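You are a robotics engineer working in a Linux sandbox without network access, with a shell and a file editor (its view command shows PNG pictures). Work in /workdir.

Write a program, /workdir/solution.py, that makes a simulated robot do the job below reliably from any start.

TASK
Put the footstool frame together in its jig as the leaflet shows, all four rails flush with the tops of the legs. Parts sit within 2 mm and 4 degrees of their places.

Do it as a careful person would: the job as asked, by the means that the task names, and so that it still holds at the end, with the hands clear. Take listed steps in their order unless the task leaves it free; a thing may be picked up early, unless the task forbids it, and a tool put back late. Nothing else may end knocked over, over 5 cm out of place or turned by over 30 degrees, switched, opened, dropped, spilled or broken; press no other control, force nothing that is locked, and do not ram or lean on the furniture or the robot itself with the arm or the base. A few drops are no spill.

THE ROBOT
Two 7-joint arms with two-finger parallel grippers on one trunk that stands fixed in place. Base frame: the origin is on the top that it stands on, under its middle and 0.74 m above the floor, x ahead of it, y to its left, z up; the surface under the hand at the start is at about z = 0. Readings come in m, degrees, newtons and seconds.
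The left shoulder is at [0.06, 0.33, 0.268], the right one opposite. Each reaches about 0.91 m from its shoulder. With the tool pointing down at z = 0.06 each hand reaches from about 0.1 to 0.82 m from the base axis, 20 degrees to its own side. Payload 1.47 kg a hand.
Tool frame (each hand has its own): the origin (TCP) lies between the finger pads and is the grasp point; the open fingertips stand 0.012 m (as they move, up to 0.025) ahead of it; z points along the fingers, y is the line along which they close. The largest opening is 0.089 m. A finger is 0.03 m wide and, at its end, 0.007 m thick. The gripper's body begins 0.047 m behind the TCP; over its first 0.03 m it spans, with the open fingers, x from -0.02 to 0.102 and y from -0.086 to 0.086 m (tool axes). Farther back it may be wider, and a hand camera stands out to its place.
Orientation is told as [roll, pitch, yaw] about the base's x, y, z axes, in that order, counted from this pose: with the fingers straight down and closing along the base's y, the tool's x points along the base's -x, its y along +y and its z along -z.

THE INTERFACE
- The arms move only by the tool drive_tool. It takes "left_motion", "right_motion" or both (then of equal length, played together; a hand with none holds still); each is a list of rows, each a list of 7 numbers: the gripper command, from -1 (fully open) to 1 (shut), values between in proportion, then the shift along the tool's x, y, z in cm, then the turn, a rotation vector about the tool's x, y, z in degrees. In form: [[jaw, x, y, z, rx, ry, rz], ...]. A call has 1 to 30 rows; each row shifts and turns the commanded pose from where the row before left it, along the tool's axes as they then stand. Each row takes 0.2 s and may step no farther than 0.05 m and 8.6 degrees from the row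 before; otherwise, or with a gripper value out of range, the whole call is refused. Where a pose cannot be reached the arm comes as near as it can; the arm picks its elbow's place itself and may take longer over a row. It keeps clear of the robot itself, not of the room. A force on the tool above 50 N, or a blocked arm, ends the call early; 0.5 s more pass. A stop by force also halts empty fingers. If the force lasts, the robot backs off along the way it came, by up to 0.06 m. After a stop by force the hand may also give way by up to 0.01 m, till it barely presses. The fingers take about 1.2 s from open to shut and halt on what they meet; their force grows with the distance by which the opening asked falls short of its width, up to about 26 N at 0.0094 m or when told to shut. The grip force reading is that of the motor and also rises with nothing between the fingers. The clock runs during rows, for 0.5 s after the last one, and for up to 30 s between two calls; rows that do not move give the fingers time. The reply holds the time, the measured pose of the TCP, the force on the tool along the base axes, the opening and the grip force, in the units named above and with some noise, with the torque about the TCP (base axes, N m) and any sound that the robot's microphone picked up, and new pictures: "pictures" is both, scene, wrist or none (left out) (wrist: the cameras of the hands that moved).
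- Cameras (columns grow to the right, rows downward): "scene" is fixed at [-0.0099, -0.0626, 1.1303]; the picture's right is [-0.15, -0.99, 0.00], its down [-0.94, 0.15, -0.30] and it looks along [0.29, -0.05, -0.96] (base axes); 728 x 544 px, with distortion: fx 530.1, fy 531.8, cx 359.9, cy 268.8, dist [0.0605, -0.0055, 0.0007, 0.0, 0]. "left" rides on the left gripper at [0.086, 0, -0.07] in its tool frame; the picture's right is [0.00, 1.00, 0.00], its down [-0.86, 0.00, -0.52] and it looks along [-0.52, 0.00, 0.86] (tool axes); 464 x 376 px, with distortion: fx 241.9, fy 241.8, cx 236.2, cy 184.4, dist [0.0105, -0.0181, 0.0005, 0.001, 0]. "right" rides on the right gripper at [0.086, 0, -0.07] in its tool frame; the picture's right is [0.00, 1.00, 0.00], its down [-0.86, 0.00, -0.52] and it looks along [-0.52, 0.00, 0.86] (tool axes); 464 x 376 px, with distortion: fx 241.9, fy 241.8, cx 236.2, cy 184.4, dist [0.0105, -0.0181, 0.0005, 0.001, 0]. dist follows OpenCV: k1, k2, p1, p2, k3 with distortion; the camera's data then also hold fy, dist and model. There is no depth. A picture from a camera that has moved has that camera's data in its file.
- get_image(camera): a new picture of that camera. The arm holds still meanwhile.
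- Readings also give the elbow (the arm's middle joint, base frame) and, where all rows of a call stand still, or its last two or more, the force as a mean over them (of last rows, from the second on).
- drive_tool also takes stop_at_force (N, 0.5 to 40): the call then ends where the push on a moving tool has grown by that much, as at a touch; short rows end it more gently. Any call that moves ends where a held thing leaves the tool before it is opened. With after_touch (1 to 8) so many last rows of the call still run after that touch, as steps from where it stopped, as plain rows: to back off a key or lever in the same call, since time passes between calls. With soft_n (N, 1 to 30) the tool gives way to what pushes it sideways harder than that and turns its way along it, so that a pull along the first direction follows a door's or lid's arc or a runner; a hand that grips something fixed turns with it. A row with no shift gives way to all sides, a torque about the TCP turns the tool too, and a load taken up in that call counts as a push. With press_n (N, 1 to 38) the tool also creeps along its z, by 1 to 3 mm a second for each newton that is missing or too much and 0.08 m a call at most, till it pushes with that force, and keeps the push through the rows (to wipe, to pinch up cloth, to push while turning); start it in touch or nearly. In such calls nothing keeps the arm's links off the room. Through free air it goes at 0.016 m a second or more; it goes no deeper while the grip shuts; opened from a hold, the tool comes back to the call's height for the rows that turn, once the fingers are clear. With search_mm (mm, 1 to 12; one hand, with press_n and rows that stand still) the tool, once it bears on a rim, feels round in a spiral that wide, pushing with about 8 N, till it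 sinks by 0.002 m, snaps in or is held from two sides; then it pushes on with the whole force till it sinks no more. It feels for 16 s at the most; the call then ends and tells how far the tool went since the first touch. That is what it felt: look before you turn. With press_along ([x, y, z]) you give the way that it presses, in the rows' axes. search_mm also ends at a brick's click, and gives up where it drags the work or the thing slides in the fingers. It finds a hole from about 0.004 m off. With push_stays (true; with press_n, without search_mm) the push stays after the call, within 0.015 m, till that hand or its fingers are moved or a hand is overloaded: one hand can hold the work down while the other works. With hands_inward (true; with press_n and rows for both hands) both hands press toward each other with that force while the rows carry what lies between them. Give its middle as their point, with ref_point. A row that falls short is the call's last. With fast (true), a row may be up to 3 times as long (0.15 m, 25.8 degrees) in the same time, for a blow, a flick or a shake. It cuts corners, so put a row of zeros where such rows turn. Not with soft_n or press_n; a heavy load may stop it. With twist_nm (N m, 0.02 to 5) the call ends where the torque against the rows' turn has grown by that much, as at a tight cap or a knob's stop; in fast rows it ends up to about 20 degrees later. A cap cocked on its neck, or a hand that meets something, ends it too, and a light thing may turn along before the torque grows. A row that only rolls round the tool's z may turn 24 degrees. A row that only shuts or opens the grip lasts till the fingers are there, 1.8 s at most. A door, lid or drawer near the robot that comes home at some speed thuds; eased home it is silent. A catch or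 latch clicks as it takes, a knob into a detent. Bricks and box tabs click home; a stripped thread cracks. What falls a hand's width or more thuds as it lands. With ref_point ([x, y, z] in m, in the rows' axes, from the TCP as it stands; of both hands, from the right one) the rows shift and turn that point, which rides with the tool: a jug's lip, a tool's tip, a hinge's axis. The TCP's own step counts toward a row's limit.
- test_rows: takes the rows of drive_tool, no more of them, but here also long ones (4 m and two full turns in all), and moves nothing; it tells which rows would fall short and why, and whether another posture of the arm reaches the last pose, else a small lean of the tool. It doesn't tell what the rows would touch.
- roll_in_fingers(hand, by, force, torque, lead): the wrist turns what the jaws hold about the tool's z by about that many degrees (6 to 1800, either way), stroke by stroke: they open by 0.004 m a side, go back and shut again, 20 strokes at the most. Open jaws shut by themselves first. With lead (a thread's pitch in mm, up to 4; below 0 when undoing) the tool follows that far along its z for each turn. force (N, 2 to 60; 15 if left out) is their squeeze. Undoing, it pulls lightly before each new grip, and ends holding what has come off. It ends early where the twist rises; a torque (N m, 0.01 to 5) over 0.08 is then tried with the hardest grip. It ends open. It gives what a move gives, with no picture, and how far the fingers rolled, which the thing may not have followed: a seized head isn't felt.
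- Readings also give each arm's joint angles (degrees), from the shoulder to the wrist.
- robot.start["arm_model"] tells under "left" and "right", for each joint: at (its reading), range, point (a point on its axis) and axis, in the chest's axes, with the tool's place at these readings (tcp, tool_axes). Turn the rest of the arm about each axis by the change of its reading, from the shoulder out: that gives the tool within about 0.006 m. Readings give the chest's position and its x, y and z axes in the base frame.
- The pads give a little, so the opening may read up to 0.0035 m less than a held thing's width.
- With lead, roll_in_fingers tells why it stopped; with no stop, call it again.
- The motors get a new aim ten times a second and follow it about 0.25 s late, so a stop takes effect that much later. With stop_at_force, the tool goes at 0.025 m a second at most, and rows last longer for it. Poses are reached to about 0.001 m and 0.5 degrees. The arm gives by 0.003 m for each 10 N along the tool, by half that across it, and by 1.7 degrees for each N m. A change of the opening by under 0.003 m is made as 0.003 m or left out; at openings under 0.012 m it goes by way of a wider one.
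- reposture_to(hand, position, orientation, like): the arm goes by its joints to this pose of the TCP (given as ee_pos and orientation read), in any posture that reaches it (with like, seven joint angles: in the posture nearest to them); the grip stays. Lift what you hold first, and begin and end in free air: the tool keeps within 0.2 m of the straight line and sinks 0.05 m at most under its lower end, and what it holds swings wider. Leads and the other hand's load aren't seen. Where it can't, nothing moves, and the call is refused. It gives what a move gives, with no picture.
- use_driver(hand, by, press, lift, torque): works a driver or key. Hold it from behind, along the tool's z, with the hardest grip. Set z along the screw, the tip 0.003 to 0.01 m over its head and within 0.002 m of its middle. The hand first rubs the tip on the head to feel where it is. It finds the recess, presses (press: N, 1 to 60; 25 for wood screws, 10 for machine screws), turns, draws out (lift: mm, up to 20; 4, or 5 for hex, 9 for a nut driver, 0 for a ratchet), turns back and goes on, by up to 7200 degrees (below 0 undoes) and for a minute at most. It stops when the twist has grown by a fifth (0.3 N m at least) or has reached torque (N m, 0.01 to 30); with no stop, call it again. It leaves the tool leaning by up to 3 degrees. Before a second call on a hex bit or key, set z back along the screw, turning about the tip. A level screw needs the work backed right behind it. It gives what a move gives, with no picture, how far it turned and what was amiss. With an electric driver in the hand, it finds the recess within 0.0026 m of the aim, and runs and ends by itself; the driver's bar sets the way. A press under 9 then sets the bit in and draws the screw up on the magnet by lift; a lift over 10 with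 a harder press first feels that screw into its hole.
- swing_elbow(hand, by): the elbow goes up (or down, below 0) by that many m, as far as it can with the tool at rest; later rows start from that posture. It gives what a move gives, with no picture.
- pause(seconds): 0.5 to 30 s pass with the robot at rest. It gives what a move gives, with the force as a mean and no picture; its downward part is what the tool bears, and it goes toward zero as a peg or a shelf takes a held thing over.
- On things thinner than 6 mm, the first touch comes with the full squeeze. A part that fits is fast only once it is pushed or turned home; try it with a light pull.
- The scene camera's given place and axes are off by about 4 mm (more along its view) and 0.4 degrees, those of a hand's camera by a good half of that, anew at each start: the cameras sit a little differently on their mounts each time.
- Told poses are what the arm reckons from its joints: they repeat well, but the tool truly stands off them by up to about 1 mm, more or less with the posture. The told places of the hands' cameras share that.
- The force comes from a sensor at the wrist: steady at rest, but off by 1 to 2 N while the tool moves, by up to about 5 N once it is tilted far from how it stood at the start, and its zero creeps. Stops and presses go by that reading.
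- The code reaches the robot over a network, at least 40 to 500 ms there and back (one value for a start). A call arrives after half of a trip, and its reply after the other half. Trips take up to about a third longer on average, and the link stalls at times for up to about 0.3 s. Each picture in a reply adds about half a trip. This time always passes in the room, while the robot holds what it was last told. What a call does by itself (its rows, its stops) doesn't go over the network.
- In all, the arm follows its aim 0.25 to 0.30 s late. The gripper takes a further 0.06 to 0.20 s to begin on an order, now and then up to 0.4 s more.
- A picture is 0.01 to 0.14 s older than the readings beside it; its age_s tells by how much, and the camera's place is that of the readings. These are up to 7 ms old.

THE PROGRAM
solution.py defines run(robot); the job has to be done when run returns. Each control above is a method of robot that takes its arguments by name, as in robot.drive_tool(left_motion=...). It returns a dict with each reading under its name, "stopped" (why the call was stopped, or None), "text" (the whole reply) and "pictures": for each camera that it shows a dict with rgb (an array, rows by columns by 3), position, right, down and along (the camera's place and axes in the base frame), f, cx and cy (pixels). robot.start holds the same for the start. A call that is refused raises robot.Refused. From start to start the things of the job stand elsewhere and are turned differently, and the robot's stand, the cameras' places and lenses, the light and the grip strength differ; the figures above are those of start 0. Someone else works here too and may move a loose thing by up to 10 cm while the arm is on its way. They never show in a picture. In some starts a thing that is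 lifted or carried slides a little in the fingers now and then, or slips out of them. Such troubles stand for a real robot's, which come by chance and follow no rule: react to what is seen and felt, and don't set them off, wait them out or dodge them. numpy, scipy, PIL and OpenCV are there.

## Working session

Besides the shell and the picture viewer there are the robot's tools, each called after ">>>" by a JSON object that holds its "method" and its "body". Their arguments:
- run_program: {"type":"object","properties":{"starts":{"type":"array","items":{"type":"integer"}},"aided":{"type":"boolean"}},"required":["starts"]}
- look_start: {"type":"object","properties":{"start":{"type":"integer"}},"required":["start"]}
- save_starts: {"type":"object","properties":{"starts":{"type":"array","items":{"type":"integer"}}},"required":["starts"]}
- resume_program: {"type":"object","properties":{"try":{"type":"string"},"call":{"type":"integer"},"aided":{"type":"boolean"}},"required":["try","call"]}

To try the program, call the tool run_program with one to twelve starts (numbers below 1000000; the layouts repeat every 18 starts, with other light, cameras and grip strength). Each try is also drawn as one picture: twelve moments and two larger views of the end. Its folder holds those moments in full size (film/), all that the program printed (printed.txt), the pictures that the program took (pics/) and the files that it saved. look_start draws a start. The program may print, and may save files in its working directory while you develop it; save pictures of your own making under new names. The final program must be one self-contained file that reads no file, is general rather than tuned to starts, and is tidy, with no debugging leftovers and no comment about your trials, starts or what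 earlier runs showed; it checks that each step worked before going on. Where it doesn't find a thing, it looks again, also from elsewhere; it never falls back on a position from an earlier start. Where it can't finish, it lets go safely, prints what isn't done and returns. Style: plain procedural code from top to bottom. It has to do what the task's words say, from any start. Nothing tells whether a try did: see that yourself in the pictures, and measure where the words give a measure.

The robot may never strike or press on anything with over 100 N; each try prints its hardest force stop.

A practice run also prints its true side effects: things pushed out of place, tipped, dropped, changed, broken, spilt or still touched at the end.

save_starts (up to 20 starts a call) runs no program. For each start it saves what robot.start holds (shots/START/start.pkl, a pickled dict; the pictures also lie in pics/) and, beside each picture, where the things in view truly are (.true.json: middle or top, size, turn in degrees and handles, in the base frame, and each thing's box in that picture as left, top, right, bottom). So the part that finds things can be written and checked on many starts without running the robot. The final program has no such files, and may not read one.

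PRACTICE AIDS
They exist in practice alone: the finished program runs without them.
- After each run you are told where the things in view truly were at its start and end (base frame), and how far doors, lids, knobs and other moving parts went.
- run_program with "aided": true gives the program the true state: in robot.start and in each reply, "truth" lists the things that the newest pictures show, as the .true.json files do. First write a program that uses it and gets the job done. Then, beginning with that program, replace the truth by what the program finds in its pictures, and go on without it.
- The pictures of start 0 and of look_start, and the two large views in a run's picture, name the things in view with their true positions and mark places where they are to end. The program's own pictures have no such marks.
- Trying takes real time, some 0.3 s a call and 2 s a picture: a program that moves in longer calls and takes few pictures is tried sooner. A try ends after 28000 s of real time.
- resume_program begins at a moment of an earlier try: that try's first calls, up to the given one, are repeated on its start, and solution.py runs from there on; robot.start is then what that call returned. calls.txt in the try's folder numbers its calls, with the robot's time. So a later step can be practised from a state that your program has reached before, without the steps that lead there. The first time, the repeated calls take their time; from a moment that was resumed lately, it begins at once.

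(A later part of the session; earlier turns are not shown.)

```bash
cd /workdir && ls && wc -l src/* && cat build.sh && cat src/0_dev.py && cat src/1_base.py
```

```text
build.sh
d1.py
d2.py
d3.py
d4.py
data.py
f1.py
g1.py
g2.py
g3.py
g4.py
g5.py
g6.py
g7.py
kin.py
kin0.py
lib.py
lib0.py
mont.py
p1.py
p2.py
pics
runs
s1.py
s2.py
s3.py
s4.py
scenes.py
shots
solution.py
src
start0
study.py
t1.py
tmp
v1.py
v2.py
v3.py
v4.py
v5.py
v6.py
   16 src/0_dev.py
  183 src/1_base.py
  402 src/2_arm.py
  465 src/3_vision.py
  235 src/4_plan.py
  498 src/5_task.py
   18 src/t_survey.py
 1817 total
#!/bin/bash
cd /workdir; cat src/0_dev.py src/1_base.py src/2_arm.py src/3_vision.py src/4_plan.py src/5_task.py > solution.py; python -c "import ast;ast.parse(open('solution.py').read())"
import time as _time, pickle as _pickle
_T0=_time.time(); _LOG=[]; _JOB={}
def note(*a):
    t=_JOB['job']['reading']['t'] if 'job' in _JOB else 0
    print('[%.0f|%.0f]'%(t,_time.time()-_T0),*a,flush=True)
def show(p):
    import numpy as np
    from scipy.spatial.transform import Rotation
    return '(%.1f %.1f %.1f | %.2f %.2f %.2f)'%(*(p[:3,3]*1000),*Rotation.from_matrix(p[:3,:3]).as_euler('xyz',degrees=True))
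def keep(tag,view,job):
    import copy
    _LOG.append({'tag':tag,'hand':view['hand'],'picture':view['lens'],'reading':job['reading'],'opening':job['reading'][view['hand']+'_gripper_width'],
      'job':copy.deepcopy({k:v for k,v in job.items() if k not in('robot','reading')})})
def dump():
    _pickle.dump(_LOG,open('log.pkl','wb'))
_CAP=2000
"""Assemble the footstool frame: legs into the jig, then the long rails, then the short rails.

Lengths are in metres, poses are 4x4 matrices in the base frame. Everything is found with the
hand cameras by fitting the edges of box models to the pictures.
"""
import itertools

import cv2
import numpy as np
from scipy import fft, ndimage
from scipy.spatial.transform import Rotation

HANDS = ("left", "right")
X, Y, Z = np.eye(3)

LEG_WIDTH, LEG_HEIGHT, SLOT = 0.040, 0.150, 0.0131
RAIL_THICK, RAIL_HEIGHT = 0.012, 0.036
RAIL_LENGTH = {"long": 0.274, "short": 0.214}
NOTCH_AT = {"long": 0.105, "short": 0.075}
JIG_TOP, POCKET_FLOOR, POCKET = 0.026, 0.012, 0.0412
FRAME_TOP = POCKET_FLOOR + LEG_HEIGHT
COUNT = {"leg": 4, "long": 2, "short": 2}
TABLE = np.array([[-0.06, -0.8], [0.78, 0.8]])
NAMES = {"leg": "legs", "long": "long rails", "short": "short rails"}


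# ---------------------------------------------------------------- poses and shapes

def shift(x=0.0, y=0.0, z=0.0):
    pose = np.eye(4)
    pose[:3, 3] = x, y, z
    return pose


def turn(axis, degrees):
    pose = np.eye(4)
    pose[:3, :3] = Rotation.from_rotvec(np.asarray(axis) * degrees, degrees=True).as_matrix()
    return pose


def twist(values):
    """A small shift in metres and turn in degrees as a pose."""
    pose = shift(*values[:3])
    pose[:3, :3] = Rotation.from_rotvec(values[3:6], degrees=True).as_matrix()
    return pose


def inv(pose):
    return np.linalg.inv(pose)


def moved(pose, points):
    """The points in the parent frame of a pose, or of each pose of a stack."""
    return points @ np.swapaxes(pose[..., :3, :3], -1, -2) + pose[..., None, :3, 3]


def raised(pose, by):
    return shift(z=by) @ pose


def heading(pose):
    return np.degrees(np.arctan2(pose[1, 0], pose[0, 0]))


def rotation_between(a, b):
    """Rotation vector in degrees from pose a to pose b, in the axes of a."""
    return Rotation.from_matrix(a[:3, :3].T @ b[:3, :3]).as_rotvec(degrees=True)


def apart(a, b):
    """Distance and angle in degrees between two poses."""
    return np.linalg.norm(a[:3, 3] - b[:3, 3]), np.linalg.norm(rotation_between(a, b))


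def close(a, b, distance, degrees):
    return bool(np.all(np.less(apart(a, b), (distance, degrees))))


def between(a, b, step, degrees):
    """Evenly spaced poses after a, up to and including b."""
    distance, angle = apart(a, b)
    count = max(1, int(np.ceil(max(distance / step, angle / degrees) - 1e-6)))
    share = np.arange(1, count + 1)[:, None] / count
    poses = np.tile(np.eye(4), (count, 1, 1))
    poses[:, :3, :3] = a[:3, :3] @ Rotation.from_rotvec(share * rotation_between(a, b), degrees=True).as_matrix()
    poses[:, :3, 3] = a[:3, 3] + share * (b[:3, 3] - a[:3, 3])
    return poses


DOWN = turn(Y, 180)


def box(xs, ys, zs):
    return np.sort(np.array([xs, ys, zs], float).T, axis=0)


def inside(boxes, points):
    points = points[..., None, :]
    return ((points > boxes[:, 0]) & (points < boxes[:, 1])).all(-1).any(-1)


def skin(boxes, spacing):
    """Points on the surface of a union of boxes."""
    points = []
    for low, high in boxes:
        axes = [np.linspace(a, b, int(np.ceil((b - a) / spacing)) + 1) for a, b in zip(low, high)]
        points.append(np.stack(np.meshgrid(*axes), -1).reshape(-1, 3))
    points = np.vstack(points)
    return points[~inside(boxes + [[[1e-5], [-1e-5]]], points)]


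def make_shape(boxes, spacing):
    """A union of boxes with sample points along its edges."""
    boxes = np.array(boxes)
    cuts = [np.unique(boxes[:, :, k].round(6)) for k in range(3)]
    points, tangents, outwards, edges = [], [], [], []
    for k in range(3):
        u, v = (k + 1) % 3, (k + 2) % 3
        corners = np.array([a * np.eye(3)[u] + b * np.eye(3)[v] for a in (-1, 1) for b in (-1, 1)])
        for (start, end), a, b in itertools.product(zip(cuts[k], cuts[k][1:]), cuts[u], cuts[v]):
            middle = np.zeros(3)
            middle[[k, u, v]] = (start + end) / 2, a, b
            filled = inside(boxes, middle + 1e-4 * corners)
            if filled.sum() in (1, 3):
                count = max(4, int((end - start) / spacing))
                for along in np.linspace(start + 0.002, end - 0.002, count):
                    middle[k] = along
                    points.append(middle.copy())
                    tangents.append(np.eye(3)[k])
                    outwards.append(-corners[filled].sum(0))
                    edges.append((k, a, b))
    bounds = np.array([boxes[:, 0].min(0), boxes[:, 1].max(0)])
    return {"boxes": boxes, "bounds": bounds, "points": np.array(points), "tangents": np.array(tangents),
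            "outwards": np.array(outwards), "edge": np.unique(edges, axis=0, return_inverse=True)[1].ravel()}


def leg_shape():
    side, top = LEG_WIDTH / 2, LEG_HEIGHT / 2
    prongs = [box((a * SLOT / 2, a * side), (b * SLOT / 2, b * side), (-top, top)) for a in (-1, 1) for b in (-1, 1)]
    return make_shape([box((-side, side), (-side, side), (-top, top - RAIL_HEIGHT))] + prongs, 0.005)


def rail_shape(kind):
    """A rail as it sits in the frame: long ones with the notches up, short ones with them down."""
    end, notch, top = RAIL_LENGTH[kind] / 2, NOTCH_AT[kind], RAIL_HEIGHT / 2
    thick = (-RAIL_THICK / 2, RAIL_THICK / 2)
    spine = box((-end, end), thick, (0, -top if kind == "long" else top))
    spans = [(-end, -notch - SLOT / 2), (SLOT / 2 - notch, notch - SLOT / 2), (notch + SLOT / 2, end)]
    return make_shape([spine] + [box(span, thick, (-top, top)) for span in spans], 0.005)


def jig_shape():
    def strips(end, pocket):
        return [(-end, -pocket - POCKET / 2), (POCKET / 2 - pocket, pocket - POCKET / 2), (pocket + POCKET / 2, end)]
    xs, ys = (-0.12, 0.12), (-0.15, 0.15)
    boxes = [box(xs, ys, (0, POCKET_FLOOR))]
    boxes += [box(strip, ys, (0, JIG_TOP)) for strip in strips(0.12, NOTCH_AT["short"])]
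    boxes += [box(xs, strip, (0, JIG_TOP)) for strip in strips(0.15, NOTCH_AT["long"])]
    return make_shape(boxes, 0.005)


SHAPES = {"leg": leg_shape(), "long": rail_shape("long"), "short": rail_shape("short"), "jig": jig_shape(),
          "leaflet": make_shape([box((0, 0.003), (-0.21, 0.21), (0, 0.305))], 0.01)}
LEAFLET_LEAN = 30
LEAFLET_FOOT = box((0, 0.19), (-0.21, 0.21), (-0.005, 0.0))


def fingertip(opening):
    """How far the fingertips stand ahead of the TCP."""
    return np.sqrt(0.055 ** 2 - (opening / 2 - 0.0095) ** 2) - 0.030


def finger_boxes(opening):
    tip, pad = fingertip(opening), opening / 2
    sections = [(0.015, 0.0, 0.007, 0.0, 0.009), (0.015, 0.0, 0.013, 0.009, 0.045),
                (0.019, -0.001, 0.022, 0.045, 0.058), (0.019, -0.006, 0.046, 0.058, 0.095)]
    return np.array([box((-half, half), (side * (pad + near), side * (pad + far)), (tip - low, tip - high))
                     for side in (-1, 1) for half, near, far, low, high in sections])


PALM = np.array([box((-0.030, 0.030), (-0.052, 0.052), (-0.080, -0.047)),
                 box((-0.055, 0.045), (-0.055, 0.055), (-0.150, -0.080)),
                 box((0.040, 0.104), (-0.015, 0.015), (-0.125, -0.052))])
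```

```bash
cd /workdir && cat src/2_arm.py
```

```text
# ---------------------------------------------------------------- kinematics

def arm_model(start, hand):
    """Joint axes and tool pose of an arm with all joints at zero."""
    model, chest = start["arm_model"][hand], shift(*start["chest position"])
    back, points, axes = np.eye(4), [], []
    for angle, point, axis in zip(model["at"], np.array(model["point"]), np.array(model["axis"])):
        axis = axis / np.linalg.norm(axis)
        points.append(moved(chest @ back, point[None])[0])
        axes.append(back[:3, :3] @ axis)
        back = back @ shift(*point) @ turn(axis, -angle) @ shift(*-point)
    tool = shift(*model["tcp"])
    tool[:3, :3] = Rotation.from_matrix(np.transpose(model["tool_axes"])).as_matrix()
    return {"points": np.array(points), "axes": np.array(axes), "tool": chest @ back @ tool,
            "limits": np.radians(model["range"]) + np.radians([2, -2])}


def forward(arm, joints):
    """Tool poses, joint points and joint axes for a stack of joint vectors."""
    link = np.tile(np.eye(4), (len(joints), 1, 1))
    points, axes = [], []
    for angle, point, axis in zip(joints.T[:, :, None, None], arm["points"], arm["axes"]):
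        points.append(link[:, :3, :3] @ point + link[:, :3, 3])
        axes.append(link[:, :3, :3] @ axis)
        cross = np.cross(np.eye(3), axis)
        step = np.zeros_like(link)
        step[:, :3, :3] = np.eye(3) + np.sin(angle) * cross + (1 - np.cos(angle)) * (cross @ cross)
        step[:, :3, 3] = point - step[:, :3, :3] @ point
        step[:, 3, 3] = 1
        link = link @ step
    return link @ arm["tool"], np.stack(points, 1), np.stack(axes, 1)


def postures(arm, poses, seeds=None):
    """Elbow-up joint angles for a stack of tool poses, and which of the poses they reach."""
    poses = np.array(poses)
    if seeds is None:
        wrist = poses[:, :3, 3] - 0.2 * poses[:, :3, 2] - arm["points"][0]
        seeds = np.tile([0.0, -0.2, 0.0, 2.1, 0.0, 1.2, 0.0], (len(poses), 1))
        seeds[:, 0] = np.arctan2(wrist[:, 1], wrist[:, 0]) * np.sign(arm["axes"][0, 2])
        tool, _, axes = forward(arm, seeds)
        off = Rotation.from_matrix(poses[:, :3, :3] @ np.swapaxes(tool[:, :3, :3], 1, 2)).as_rotvec()
        seeds[:, 6] = (off * axes[:, 6]).sum(1)
    joints = np.array(seeds, float)
    ease = np.array([1, 1, 0.05, 1, 1, 1, 1])
    for _ in range(40):
        tool, points, axes = forward(arm, joints)
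        off = Rotation.from_matrix(poses[:, :3, :3] @ np.swapaxes(tool[:, :3, :3], 1, 2)).as_rotvec()
        error = np.hstack([poses[:, :3, 3] - tool[:, :3, 3], 0.3 * off])
        reached = np.abs(error).max(1) < 3e-4
        if reached.all():
            break
        slopes = np.concatenate([np.cross(axes, tool[:, None, :3, 3] - points), 0.3 * axes], 2) * ease[:, None]
        step = ease * (slopes @ np.linalg.solve(np.swapaxes(slopes, 1, 2) @ slopes + 1e-4 * np.eye(6),
                                                error[..., None]))[..., 0]
        step /= np.maximum(1, np.abs(step).max(1, keepdims=True) / 0.3)
        joints = np.clip(joints + step, *arm["limits"].T)
    return joints, reached


def arm_balls(arm, joints):
    """Centres of the balls that cover an arm from its foot to its hand, for a stack of joint vectors."""
    tool, points, axes = forward(arm, joints)
    shoulder, upper, elbow, wrist, flange = (points[:, k] for k in (0, 2, 3, 5, 6))
    tip, ahead, beside, camera = (tool[:, :3, k] for k in (3, 2, 1, 0))
    sticks = [(shoulder * [1, 1, 0.1], shoulder, 6), (shoulder - 0.07 * axes[:, 1], shoulder + 0.07 * axes[:, 1], 4),
              (shoulder, upper, 6), (elbow - 0.06 * axes[:, 3], elbow + 0.06 * axes[:, 3], 3),
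              (elbow, wrist - 0.1 * axes[:, 4] * np.sign(arm["axes"][4, 2]), 6),
              (wrist - 0.05 * axes[:, 5], wrist + 0.05 * axes[:, 5], 3), (flange - 0.09 * ahead, flange, 3),
              (tip - 0.09 * ahead - 0.03 * beside, tip - 0.09 * ahead + 0.03 * beside, 2),
              (tip - 0.09 * ahead + 0.06 * camera, tip - 0.025 * ahead, 2)]
    return np.concatenate([np.linspace(a, b, count, axis=1) for a, b, count in sticks], 1)


BALL = 0.052
CLEARANCE, RELIEF_CELL = 0.02, 0.005
SHARES = np.linspace(0, 1, 41)
BASE_BALLS, HAND_BALLS = 10, -4


# ---------------------------------------------------------------- clearance

def distance_to_box(points, bounds):
    over = np.maximum(bounds[0] - points, points - bounds[1])
    return np.linalg.norm(np.maximum(over, 0), axis=-1) + np.minimum(over.max(-1), 0)


STAND = [(np.eye(4), box((-0.12, 0.09), (-0.04, 0.04), (0.06, 0.12))),
         (np.eye(4), box((-0.05, 0.05), (-0.05, 0.05), (0.0, 0.07))),
         (shift(z=0.1) @ turn(Y, -10), box((-0.08, 0.025), (-0.04, 0.04), (0.0, 0.9)))]


def things(job, skip=()):
    """Pose and bounds of everything on the table except the parts to skip; what is not found yet gets ample room."""
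    if job["jig"] is None:
        return [(np.eye(4), box((0.2, 0.8), (-0.8, 0.8), (0.0, 0.22)))]
    found = [(job["jig"], SHAPES["jig"]["bounds"])]
    if job["leaflet"] is None:
        found.append((job["jig"], box((0.22, 0.5), (-0.4, 0.4), (0.0, 0.27))))
    else:
        found.append((job["leaflet"], SHAPES["leaflet"]["bounds"]))
        found.append((job["leaflet"] @ turn(Y, -LEAFLET_LEAN), LEAFLET_FOOT))
    return found + [(part["pose"], SHAPES[part["kind"]]["bounds"]) for part in job["parts"]
                    if part["state"] != "held" and not any(part is other for other in skip)]


def obstacles(job, skip=()):
    feet = [(shift(*arm["points"][0, :2]), box((-0.1, 0.06), (-0.06, 0.06), (0, 0.012))) for arm in job["arms"].values()]
    return STAND + feet + things(job, skip)


def hand_points(opening):
    fingers = finger_boxes(opening)
    return np.vstack([skin(fingers[[0, 1, 4, 5]], 0.008), skin(fingers[[2, 3, 6, 7]], 0.014), skin(PALM, 0.025)])


def load_points(kind, grip):
    return moved(grip, skin(SHAPES[kind]["bounds"][None], 0.012))


def room_for_points(job, hand, poses, points, skip=()):
    """For each tool pose, the least distance from points riding on the tool to the things around."""
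    other = other_hand(hand)
    arm, joints = job["arms"][other], joints_of(job, other)[None]
    bodies = [(shift(*ball), np.zeros((2, 3)), BALL) for ball in arm_balls(arm, joints)[0, :HAND_BALLS]]
    bodies += [(forward(arm, joints)[0][0], bounds, 0.003) for bounds in (*PALM, *finger_boxes(opening_of(job, other)))]
    bodies += [(pose, bounds, 0.0) for pose, bounds in obstacles(job, skip)]
    cloud = moved(np.array(poses), points)
    room = cloud[..., 2].min(1) + 0.004
    centre, radius = cloud.mean(1), np.linalg.norm(points - points.mean(0), axis=1).max()
    for pose, bounds, margin in bodies:
        near = distance_to_box(moved(inv(pose), centre), bounds) < radius + margin + 0.04
        if near.any():
            room[near] = np.minimum(room[near], distance_to_box(moved(inv(pose), cloud[near]), bounds).min(1) - margin)
    return room


def room_for_arm(job, hand, joints, points):
    """For each joint vector, the least room around the links, and between the tool's points and the arm's base."""
    arm, other = job["arms"][hand], other_hand(hand)
    balls = arm_balls(arm, joints)
    links = balls[:, BASE_BALLS:HAND_BALLS]
    room = links[..., 2].min(1) - BALL
    for pose, bounds in obstacles(job):
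        room = np.minimum(room, distance_to_box(moved(inv(pose), links), bounds).min(1) - BALL)
    others = arm_balls(job["arms"][other], joints_of(job, other)[None])[0]
    room = np.minimum(room, np.linalg.norm(links[:, :, None] - others, axis=3).min((1, 2)) - 2 * BALL - 0.01)
    cloud = moved(forward(arm, joints)[0], points[::3])
    own = np.linalg.norm(cloud[:, :, None] - balls[:, None, :BASE_BALLS], axis=3).min((1, 2)) - BALL
    return np.minimum(room, own)


def riders(job, hand):
    """Points of the hand as it is now, and of what it holds."""
    points = hand_points(max(opening_of(job, hand), 0.01))
    load = job["load"][hand]
    return points if load is None else np.vstack([points, load_points(load["kind"], load["grip"])])


def polyline(poses, step=0.015, degrees=6):
    return np.concatenate([[poses[0]]] + [between(a, b, step, degrees) for a, b in zip(poses, poses[1:])])


def relief(job, hand):
    """For each cell of the table, the height that a hand and its load have to keep over it: with a narrow berth
    round things, and with a wide one."""
    heights = np.zeros(np.ceil((TABLE[1] - TABLE[0]) / RELIEF_CELL).astype(int), np.float32)
    for pose, bounds in things(job, [job["load"][hand]]):
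        points = moved(pose, skin(bounds[None], 0.008))
        np.maximum.at(heights, cells_of(points, heights), points[:, 2])
    heights = [cv2.dilate(heights, cv2.getStructuringElement(cv2.MORPH_ELLIPSE, (size, size))) for size in (3, 9)]
    return np.maximum(heights, FRAME_TOP if job["load"][hand] is None else 0) + CLEARANCE


def cells_of(points, heights):
    cells = ((points[..., :2] - TABLE[0]) / RELIEF_CELL).astype(int).clip(0, np.subtract(heights.shape[-2:], 1))
    return cells[..., 0], cells[..., 1]


def least_level(heights, ways, points):
    """How high the TCP has to be along ways for the points on the tool to stay over the relief. Near the ends of
    a way the narrow berth will do."""
    cloud, places = moved(ways, points), ways[..., :2, 3]
    wide = np.minimum(*(np.linalg.norm(places - places[..., [k], :], axis=-1) for k in (0, -1))) > 0.04
    return ways[..., 2, 3] + (heights[(wide[..., None].astype(int), *cells_of(cloud, heights))] - cloud[..., 2]).max(-1)


def ways_across(job, hand, start, goal, points):
    """Lines of poses from over the start to over the goal, the best first. An empty hand goes over everything;
    a load is carried low and level, round tall things rather than over them."""
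    arm, load, heights = job["arms"][hand], job["load"][hand], relief(job, hand)
    ends = np.array([start, goal])
    ends[:, 2, 3] = np.maximum(ends[:, 2, 3], least_level(heights, ends, points))
    joints, reached = postures(arm, ends)
    if not reached.all():
        return []
    swing = forward(arm, np.linspace(joints[0], joints[1], len(SHARES)))[0]
    swing[[0, -1]] = ends
    straight = swing.copy()
    straight[:, :3, 3] = np.linspace(ends[0, :3, 3], ends[1, :3, 3], len(SHARES))
    ways = np.array([straight, swing])
    if load is None:
        ways[..., 2, 3] = np.maximum(straight[:, 2, 3], humped(least_level(heights, ways, points)))
        return ways
    ways = np.concatenate([ways, bent_ways(straight)])
    ways[..., 2, 3] = np.maximum(ends[:, 2, 3].min(), humped(least_level(heights, ways, points[::3])))
    ways[:, [0, -1]] = ends
    cloud = moved(ways, moved(load["grip"], skin(SHAPES[load["kind"]]["bounds"][None], 0.05)))
    lengths = np.linalg.norm(np.diff(cloud, axis=1), axis=3).max(2)
    gaps = [distance_to_box(moved(inv(pose), cloud), bounds) for pose, bounds in STAND]
    gaps += [np.linalg.norm(cloud[..., :2] - one["points"][0, :2], axis=3) - 0.075 for one in job["arms"].values()]
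    crowding = np.maximum(0, 0.02 - np.min(gaps, axis=(0, 3))).sum(1)
    order = np.argsort((lengths * (0.04 + cloud[:, 1:, :, 2].min(2))).sum(1) + crowding)
    return ways[list(dict.fromkeys([*order[:6], *order[6:60:15], 0, 1]))]


def bent_ways(way):
    """Variants of a way that bend aside and do their turn, about the vertical, early, late or throughout."""
    turns = Rotation.from_matrix(way[:, :3, :3])
    yaw = (turns[1:] * turns[:-1].inv()).as_rotvec()[:, 2].sum()
    whole = (turns[-1] * turns[0].inv()).as_quat()
    yaw += (2 * np.arctan2(whole[2], whole[3]) - yaw + np.pi) % (2 * np.pi) - np.pi
    tilt = (Rotation.from_rotvec(-yaw * Z) * turns[-1] * turns[0].inv()).as_rotvec()
    bends = np.column_stack([3 * SHARES * (1 - SHARES) ** 2, 3 * SHARES ** 2 * (1 - SHARES)])
    ways = np.array([way] * 400)
    ways[:, :, :2, 3] += bends @ np.random.default_rng(0).normal(0, 0.13, (len(ways), 2, 2))
    for k, (begin, end) in enumerate(((0, 1), (0, 0.5), (0.2, 0.7), (0.5, 1))):
        done = np.clip((SHARES[:, None] - begin) / (end - begin), 0, 1)
        ways[k::4, :, :3, :3] = (Rotation.from_rotvec(done * yaw * Z) * Rotation.from_rotvec(done * tilt) * turns[0]).as_matrix()
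    return ways


def humped(levels):
    """The lowest profiles over these levels that rise once and fall once."""
    levels = ndimage.maximum_filter1d(levels, 3)
    return np.minimum(np.maximum.accumulate(levels, -1), np.maximum.accumulate(levels[..., ::-1], -1)[..., ::-1])


def plan_route(job, hand, start, goal):
    """Waypoints to the goal: up as little as needed, across, and down. None if there is no clear way."""
    arm, points, skip = job["arms"][hand], riders(job, hand), [job["load"][hand]]
    end_room = room_for_points(job, hand, [start, goal], points, skip)
    ways = list(ways_across(job, hand, start, goal, points))
    if np.linalg.norm((start - goal)[:2, 3]) < 0.03 and apart(start, goal)[1] < 10:
        level = max(start[2, 3], goal[2, 3])
        ways.insert(0, np.array([raised(pose, level - pose[2, 3]) for pose in (start, goal)]))
    for more, way in itertools.product((0.0, 0.03, 0.07, 0.12, 0.19, 0.28), ways):
        across = list(raised(way, more))
        path = polyline([start] + across + [goal])
        from_ends = np.linalg.norm(path[:, None, :2, 3] - [start[:2, 3], goal[:2, 3]], axis=2)
        wanted = np.minimum(0.012, (np.minimum(end_room, 0.02) * 0.6 - 0.001 + 0.3 * from_ends).min(1))
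        if (room_for_points(job, hand, path, points, skip) < wanted).any():
            continue
        along, reached = postures(arm, path[::2])
        if reached.all() and np.abs(np.diff(along, axis=0)).max(initial=0) < 0.8 \
                and room_for_arm(job, hand, along, points).min() > 0.004:
            return thinned(across) + [goal]
    return None


def thinned(poses):
    """The poses of a line without those that lie on the straight way between their neighbours."""
    kept, first = [poses[0]], 0
    for last in range(2, len(poses)):
        line = between(poses[first], poses[last], 0.002, 1)
        if not all(close(line[np.abs(line - pose).sum((1, 2)).argmin()], pose, 0.003, 2) for pose in poses[first + 1:last]):
            first = last - 1
            kept.append(poses[first])
    return kept + [poses[-1]]


# ---------------------------------------------------------------- moving

def other_hand(hand):
    return HANDS[hand == "left"]


def tool_of(job, hand):
    pose = shift(*job["reading"][hand + "_ee_pos"])
    pose[:3, :3] = Rotation.from_euler("xyz", job["reading"][hand + "_orientation"], degrees=True).as_matrix()
    return pose @ DOWN


def joints_of(job, hand):
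    return np.radians(job["reading"][hand + "_joint angles"])


def opening_of(job, hand):
    return job["reading"][hand + "_gripper_width"]


def force_of(job, hand):
    return np.array(job["reading"][hand + "_wrist_force"])


def rows_along(path, jaw):
    return [[float(value) for value in (jaw, *100 * (inv(a) @ b)[:3, 3], *rotation_between(a, b))]
            for a, b in zip(path, path[1:])]


def take_reading(job, hand, reply, path):
    """Keep the reply to a move and work out where on its path the commanded pose is; returns whether it arrived."""
    job["reading"] = reply
    tool, aim = tool_of(job, hand), path[-1]
    arrived = not reply["stopped"] and close(tool, aim, 0.004, 1.5)
    if not arrived:
        note('not arrived', hand, np.round(apart(tool, aim), 4), reply["stopped"])  # dev
        line = polyline(path, 0.0005, 1)
        aim = line[np.linalg.norm(line[:, :3, 3] - tool[:3, 3], axis=1).argmin()]
    drift = np.append((inv(aim) @ tool)[:3, 3], rotation_between(aim, tool))
    job["aim"][hand] = aim @ twist(0.15 * drift) if arrived or close(tool, aim, 0.0012, 0.5) else tool
    return arrived


def drive(job, hand, waypoints, step=0.04, degrees=7.0, **options):
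    """Move the tool through the waypoints; returns whether it arrived."""
    poses = [job["aim"][hand]]
    for waypoint in waypoints:
        if waypoint is waypoints[-1] or not close(poses[-1], waypoint, 0.002, 0.5):
            poses += list(between(poses[-1], waypoint, step, degrees))
    for first in range(1, len(poses), 30):
        path = [job["aim"][hand]] + poses[first:first + 30]
        reply = job["robot"].drive_tool(**{hand + "_motion": rows_along(path, job["jaw"][hand])}, **options)
        if not take_reading(job, hand, reply, path):
            return False
    return True


def in_reach(job, hand, waypoints):
    """Ask the robot whether it can follow the waypoints from where it stands."""
    rows = rows_along(polyline([job["aim"][hand]] + list(waypoints), 0.5, 90), job["jaw"][hand])
    try:
        text = job["robot"].test_rows(**{hand + "_motion": rows[:30]})["text"]
        if "short" in text: note('out of reach', hand, text)  # dev
        return "short" not in text
    except job["robot"].Refused:
        return False


def set_jaw(job, hand, opening):
    """Open the fingers to a width; an opening of zero grips."""
    job["jaw"][hand] = float(np.clip(1 - 2 * opening / 0.0888, -1, 1))
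    job["reading"] = job["robot"].drive_tool(**{hand + "_motion": [[job["jaw"][hand], 0, 0, 0, 0, 0, 0]]})


def reposture(job, hand, goal):
    """Go by the joints to the elbow-up posture for a pose; both ends must be high in free air."""
    joints, reached = postures(job["arms"][hand], [goal])
    if not reached[0]:
        return False
    orientation = Rotation.from_matrix((goal @ DOWN)[:3, :3]).as_euler("xyz", degrees=True)
    try:
        reply = job["robot"].reposture_to(hand=hand, position=goal[:3, 3].tolist(), orientation=orientation.tolist(),
                                          like=np.degrees(joints[0]).tolist())
    except job["robot"].Refused:
        return False
    return take_reading(job, hand, reply, [goal])


def ease_elbow(job, hand):
    """Bring the elbow back up to the posture that the plans reckon with, the tool staying where it is."""
    if abs(np.degrees(joints_of(job, hand)[2])) > 15:
        before = np.degrees(joints_of(job, hand))  # dev
        try:
            take_reading(job, hand, job["robot"].swing_elbow(hand=hand, by=0.1), [job["aim"][hand]])
        except job["robot"].Refused:
            pass
        note('elbow', before, np.degrees(joints_of(job, hand)), np.round(apart(tool_of(job, hand), job["aim"][hand]), 4))  # dev


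def follow_route(job, hand, goal):
    route = plan_route(job, hand, job["aim"][hand], goal)
    step = 0.04 if job["load"][hand] is None else 0.025
    if route is None: note('no route', hand, show(job["aim"][hand]), show(goal))  # dev
    if route is None or not in_reach(job, hand, route[:-1]) or not drive(job, hand, route[:-1], step):
        return False
    ease_elbow(job, hand)
    return close(route[-2], goal, 1e-4, 0.01) or in_reach(job, hand, [goal]) and drive(job, hand, [goal], step)


def travel(job, hand, goal):
    """Go to a pose clear of everything known, if need be by way of a place high in front; returns whether it arrived."""
    if follow_route(job, hand, goal):
        return True
    if job["reading"]["stopped"]:
        return False
    for swing, spin in itertools.product((20, -20), (0, 90, -90)):
        hub = pose_by_base(job, hand, swing, 0.36, 0.42, spin)
        note('hub', hand, swing, spin)  # dev
        if plan_route(job, hand, hub, goal) is not None and follow_route(job, hand, hub):
            return follow_route(job, hand, goal)
    return False


def pose_by_base(job, hand, swing, radius, height, spin=0.0, lean=0.0):
    """A tool pose told from the arm's own base; swing is toward the other arm, spin 0 has the camera outermost."""
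    base = job["arms"][hand]["points"][0]
    inward = -np.sign(base[1])
    return (shift(*base[:2]) @ turn(Z, inward * swing) @ shift(radius, 0, height) @ turn(Z, 180 + inward * spin)
            @ turn(Y, lean) @ DOWN)
```

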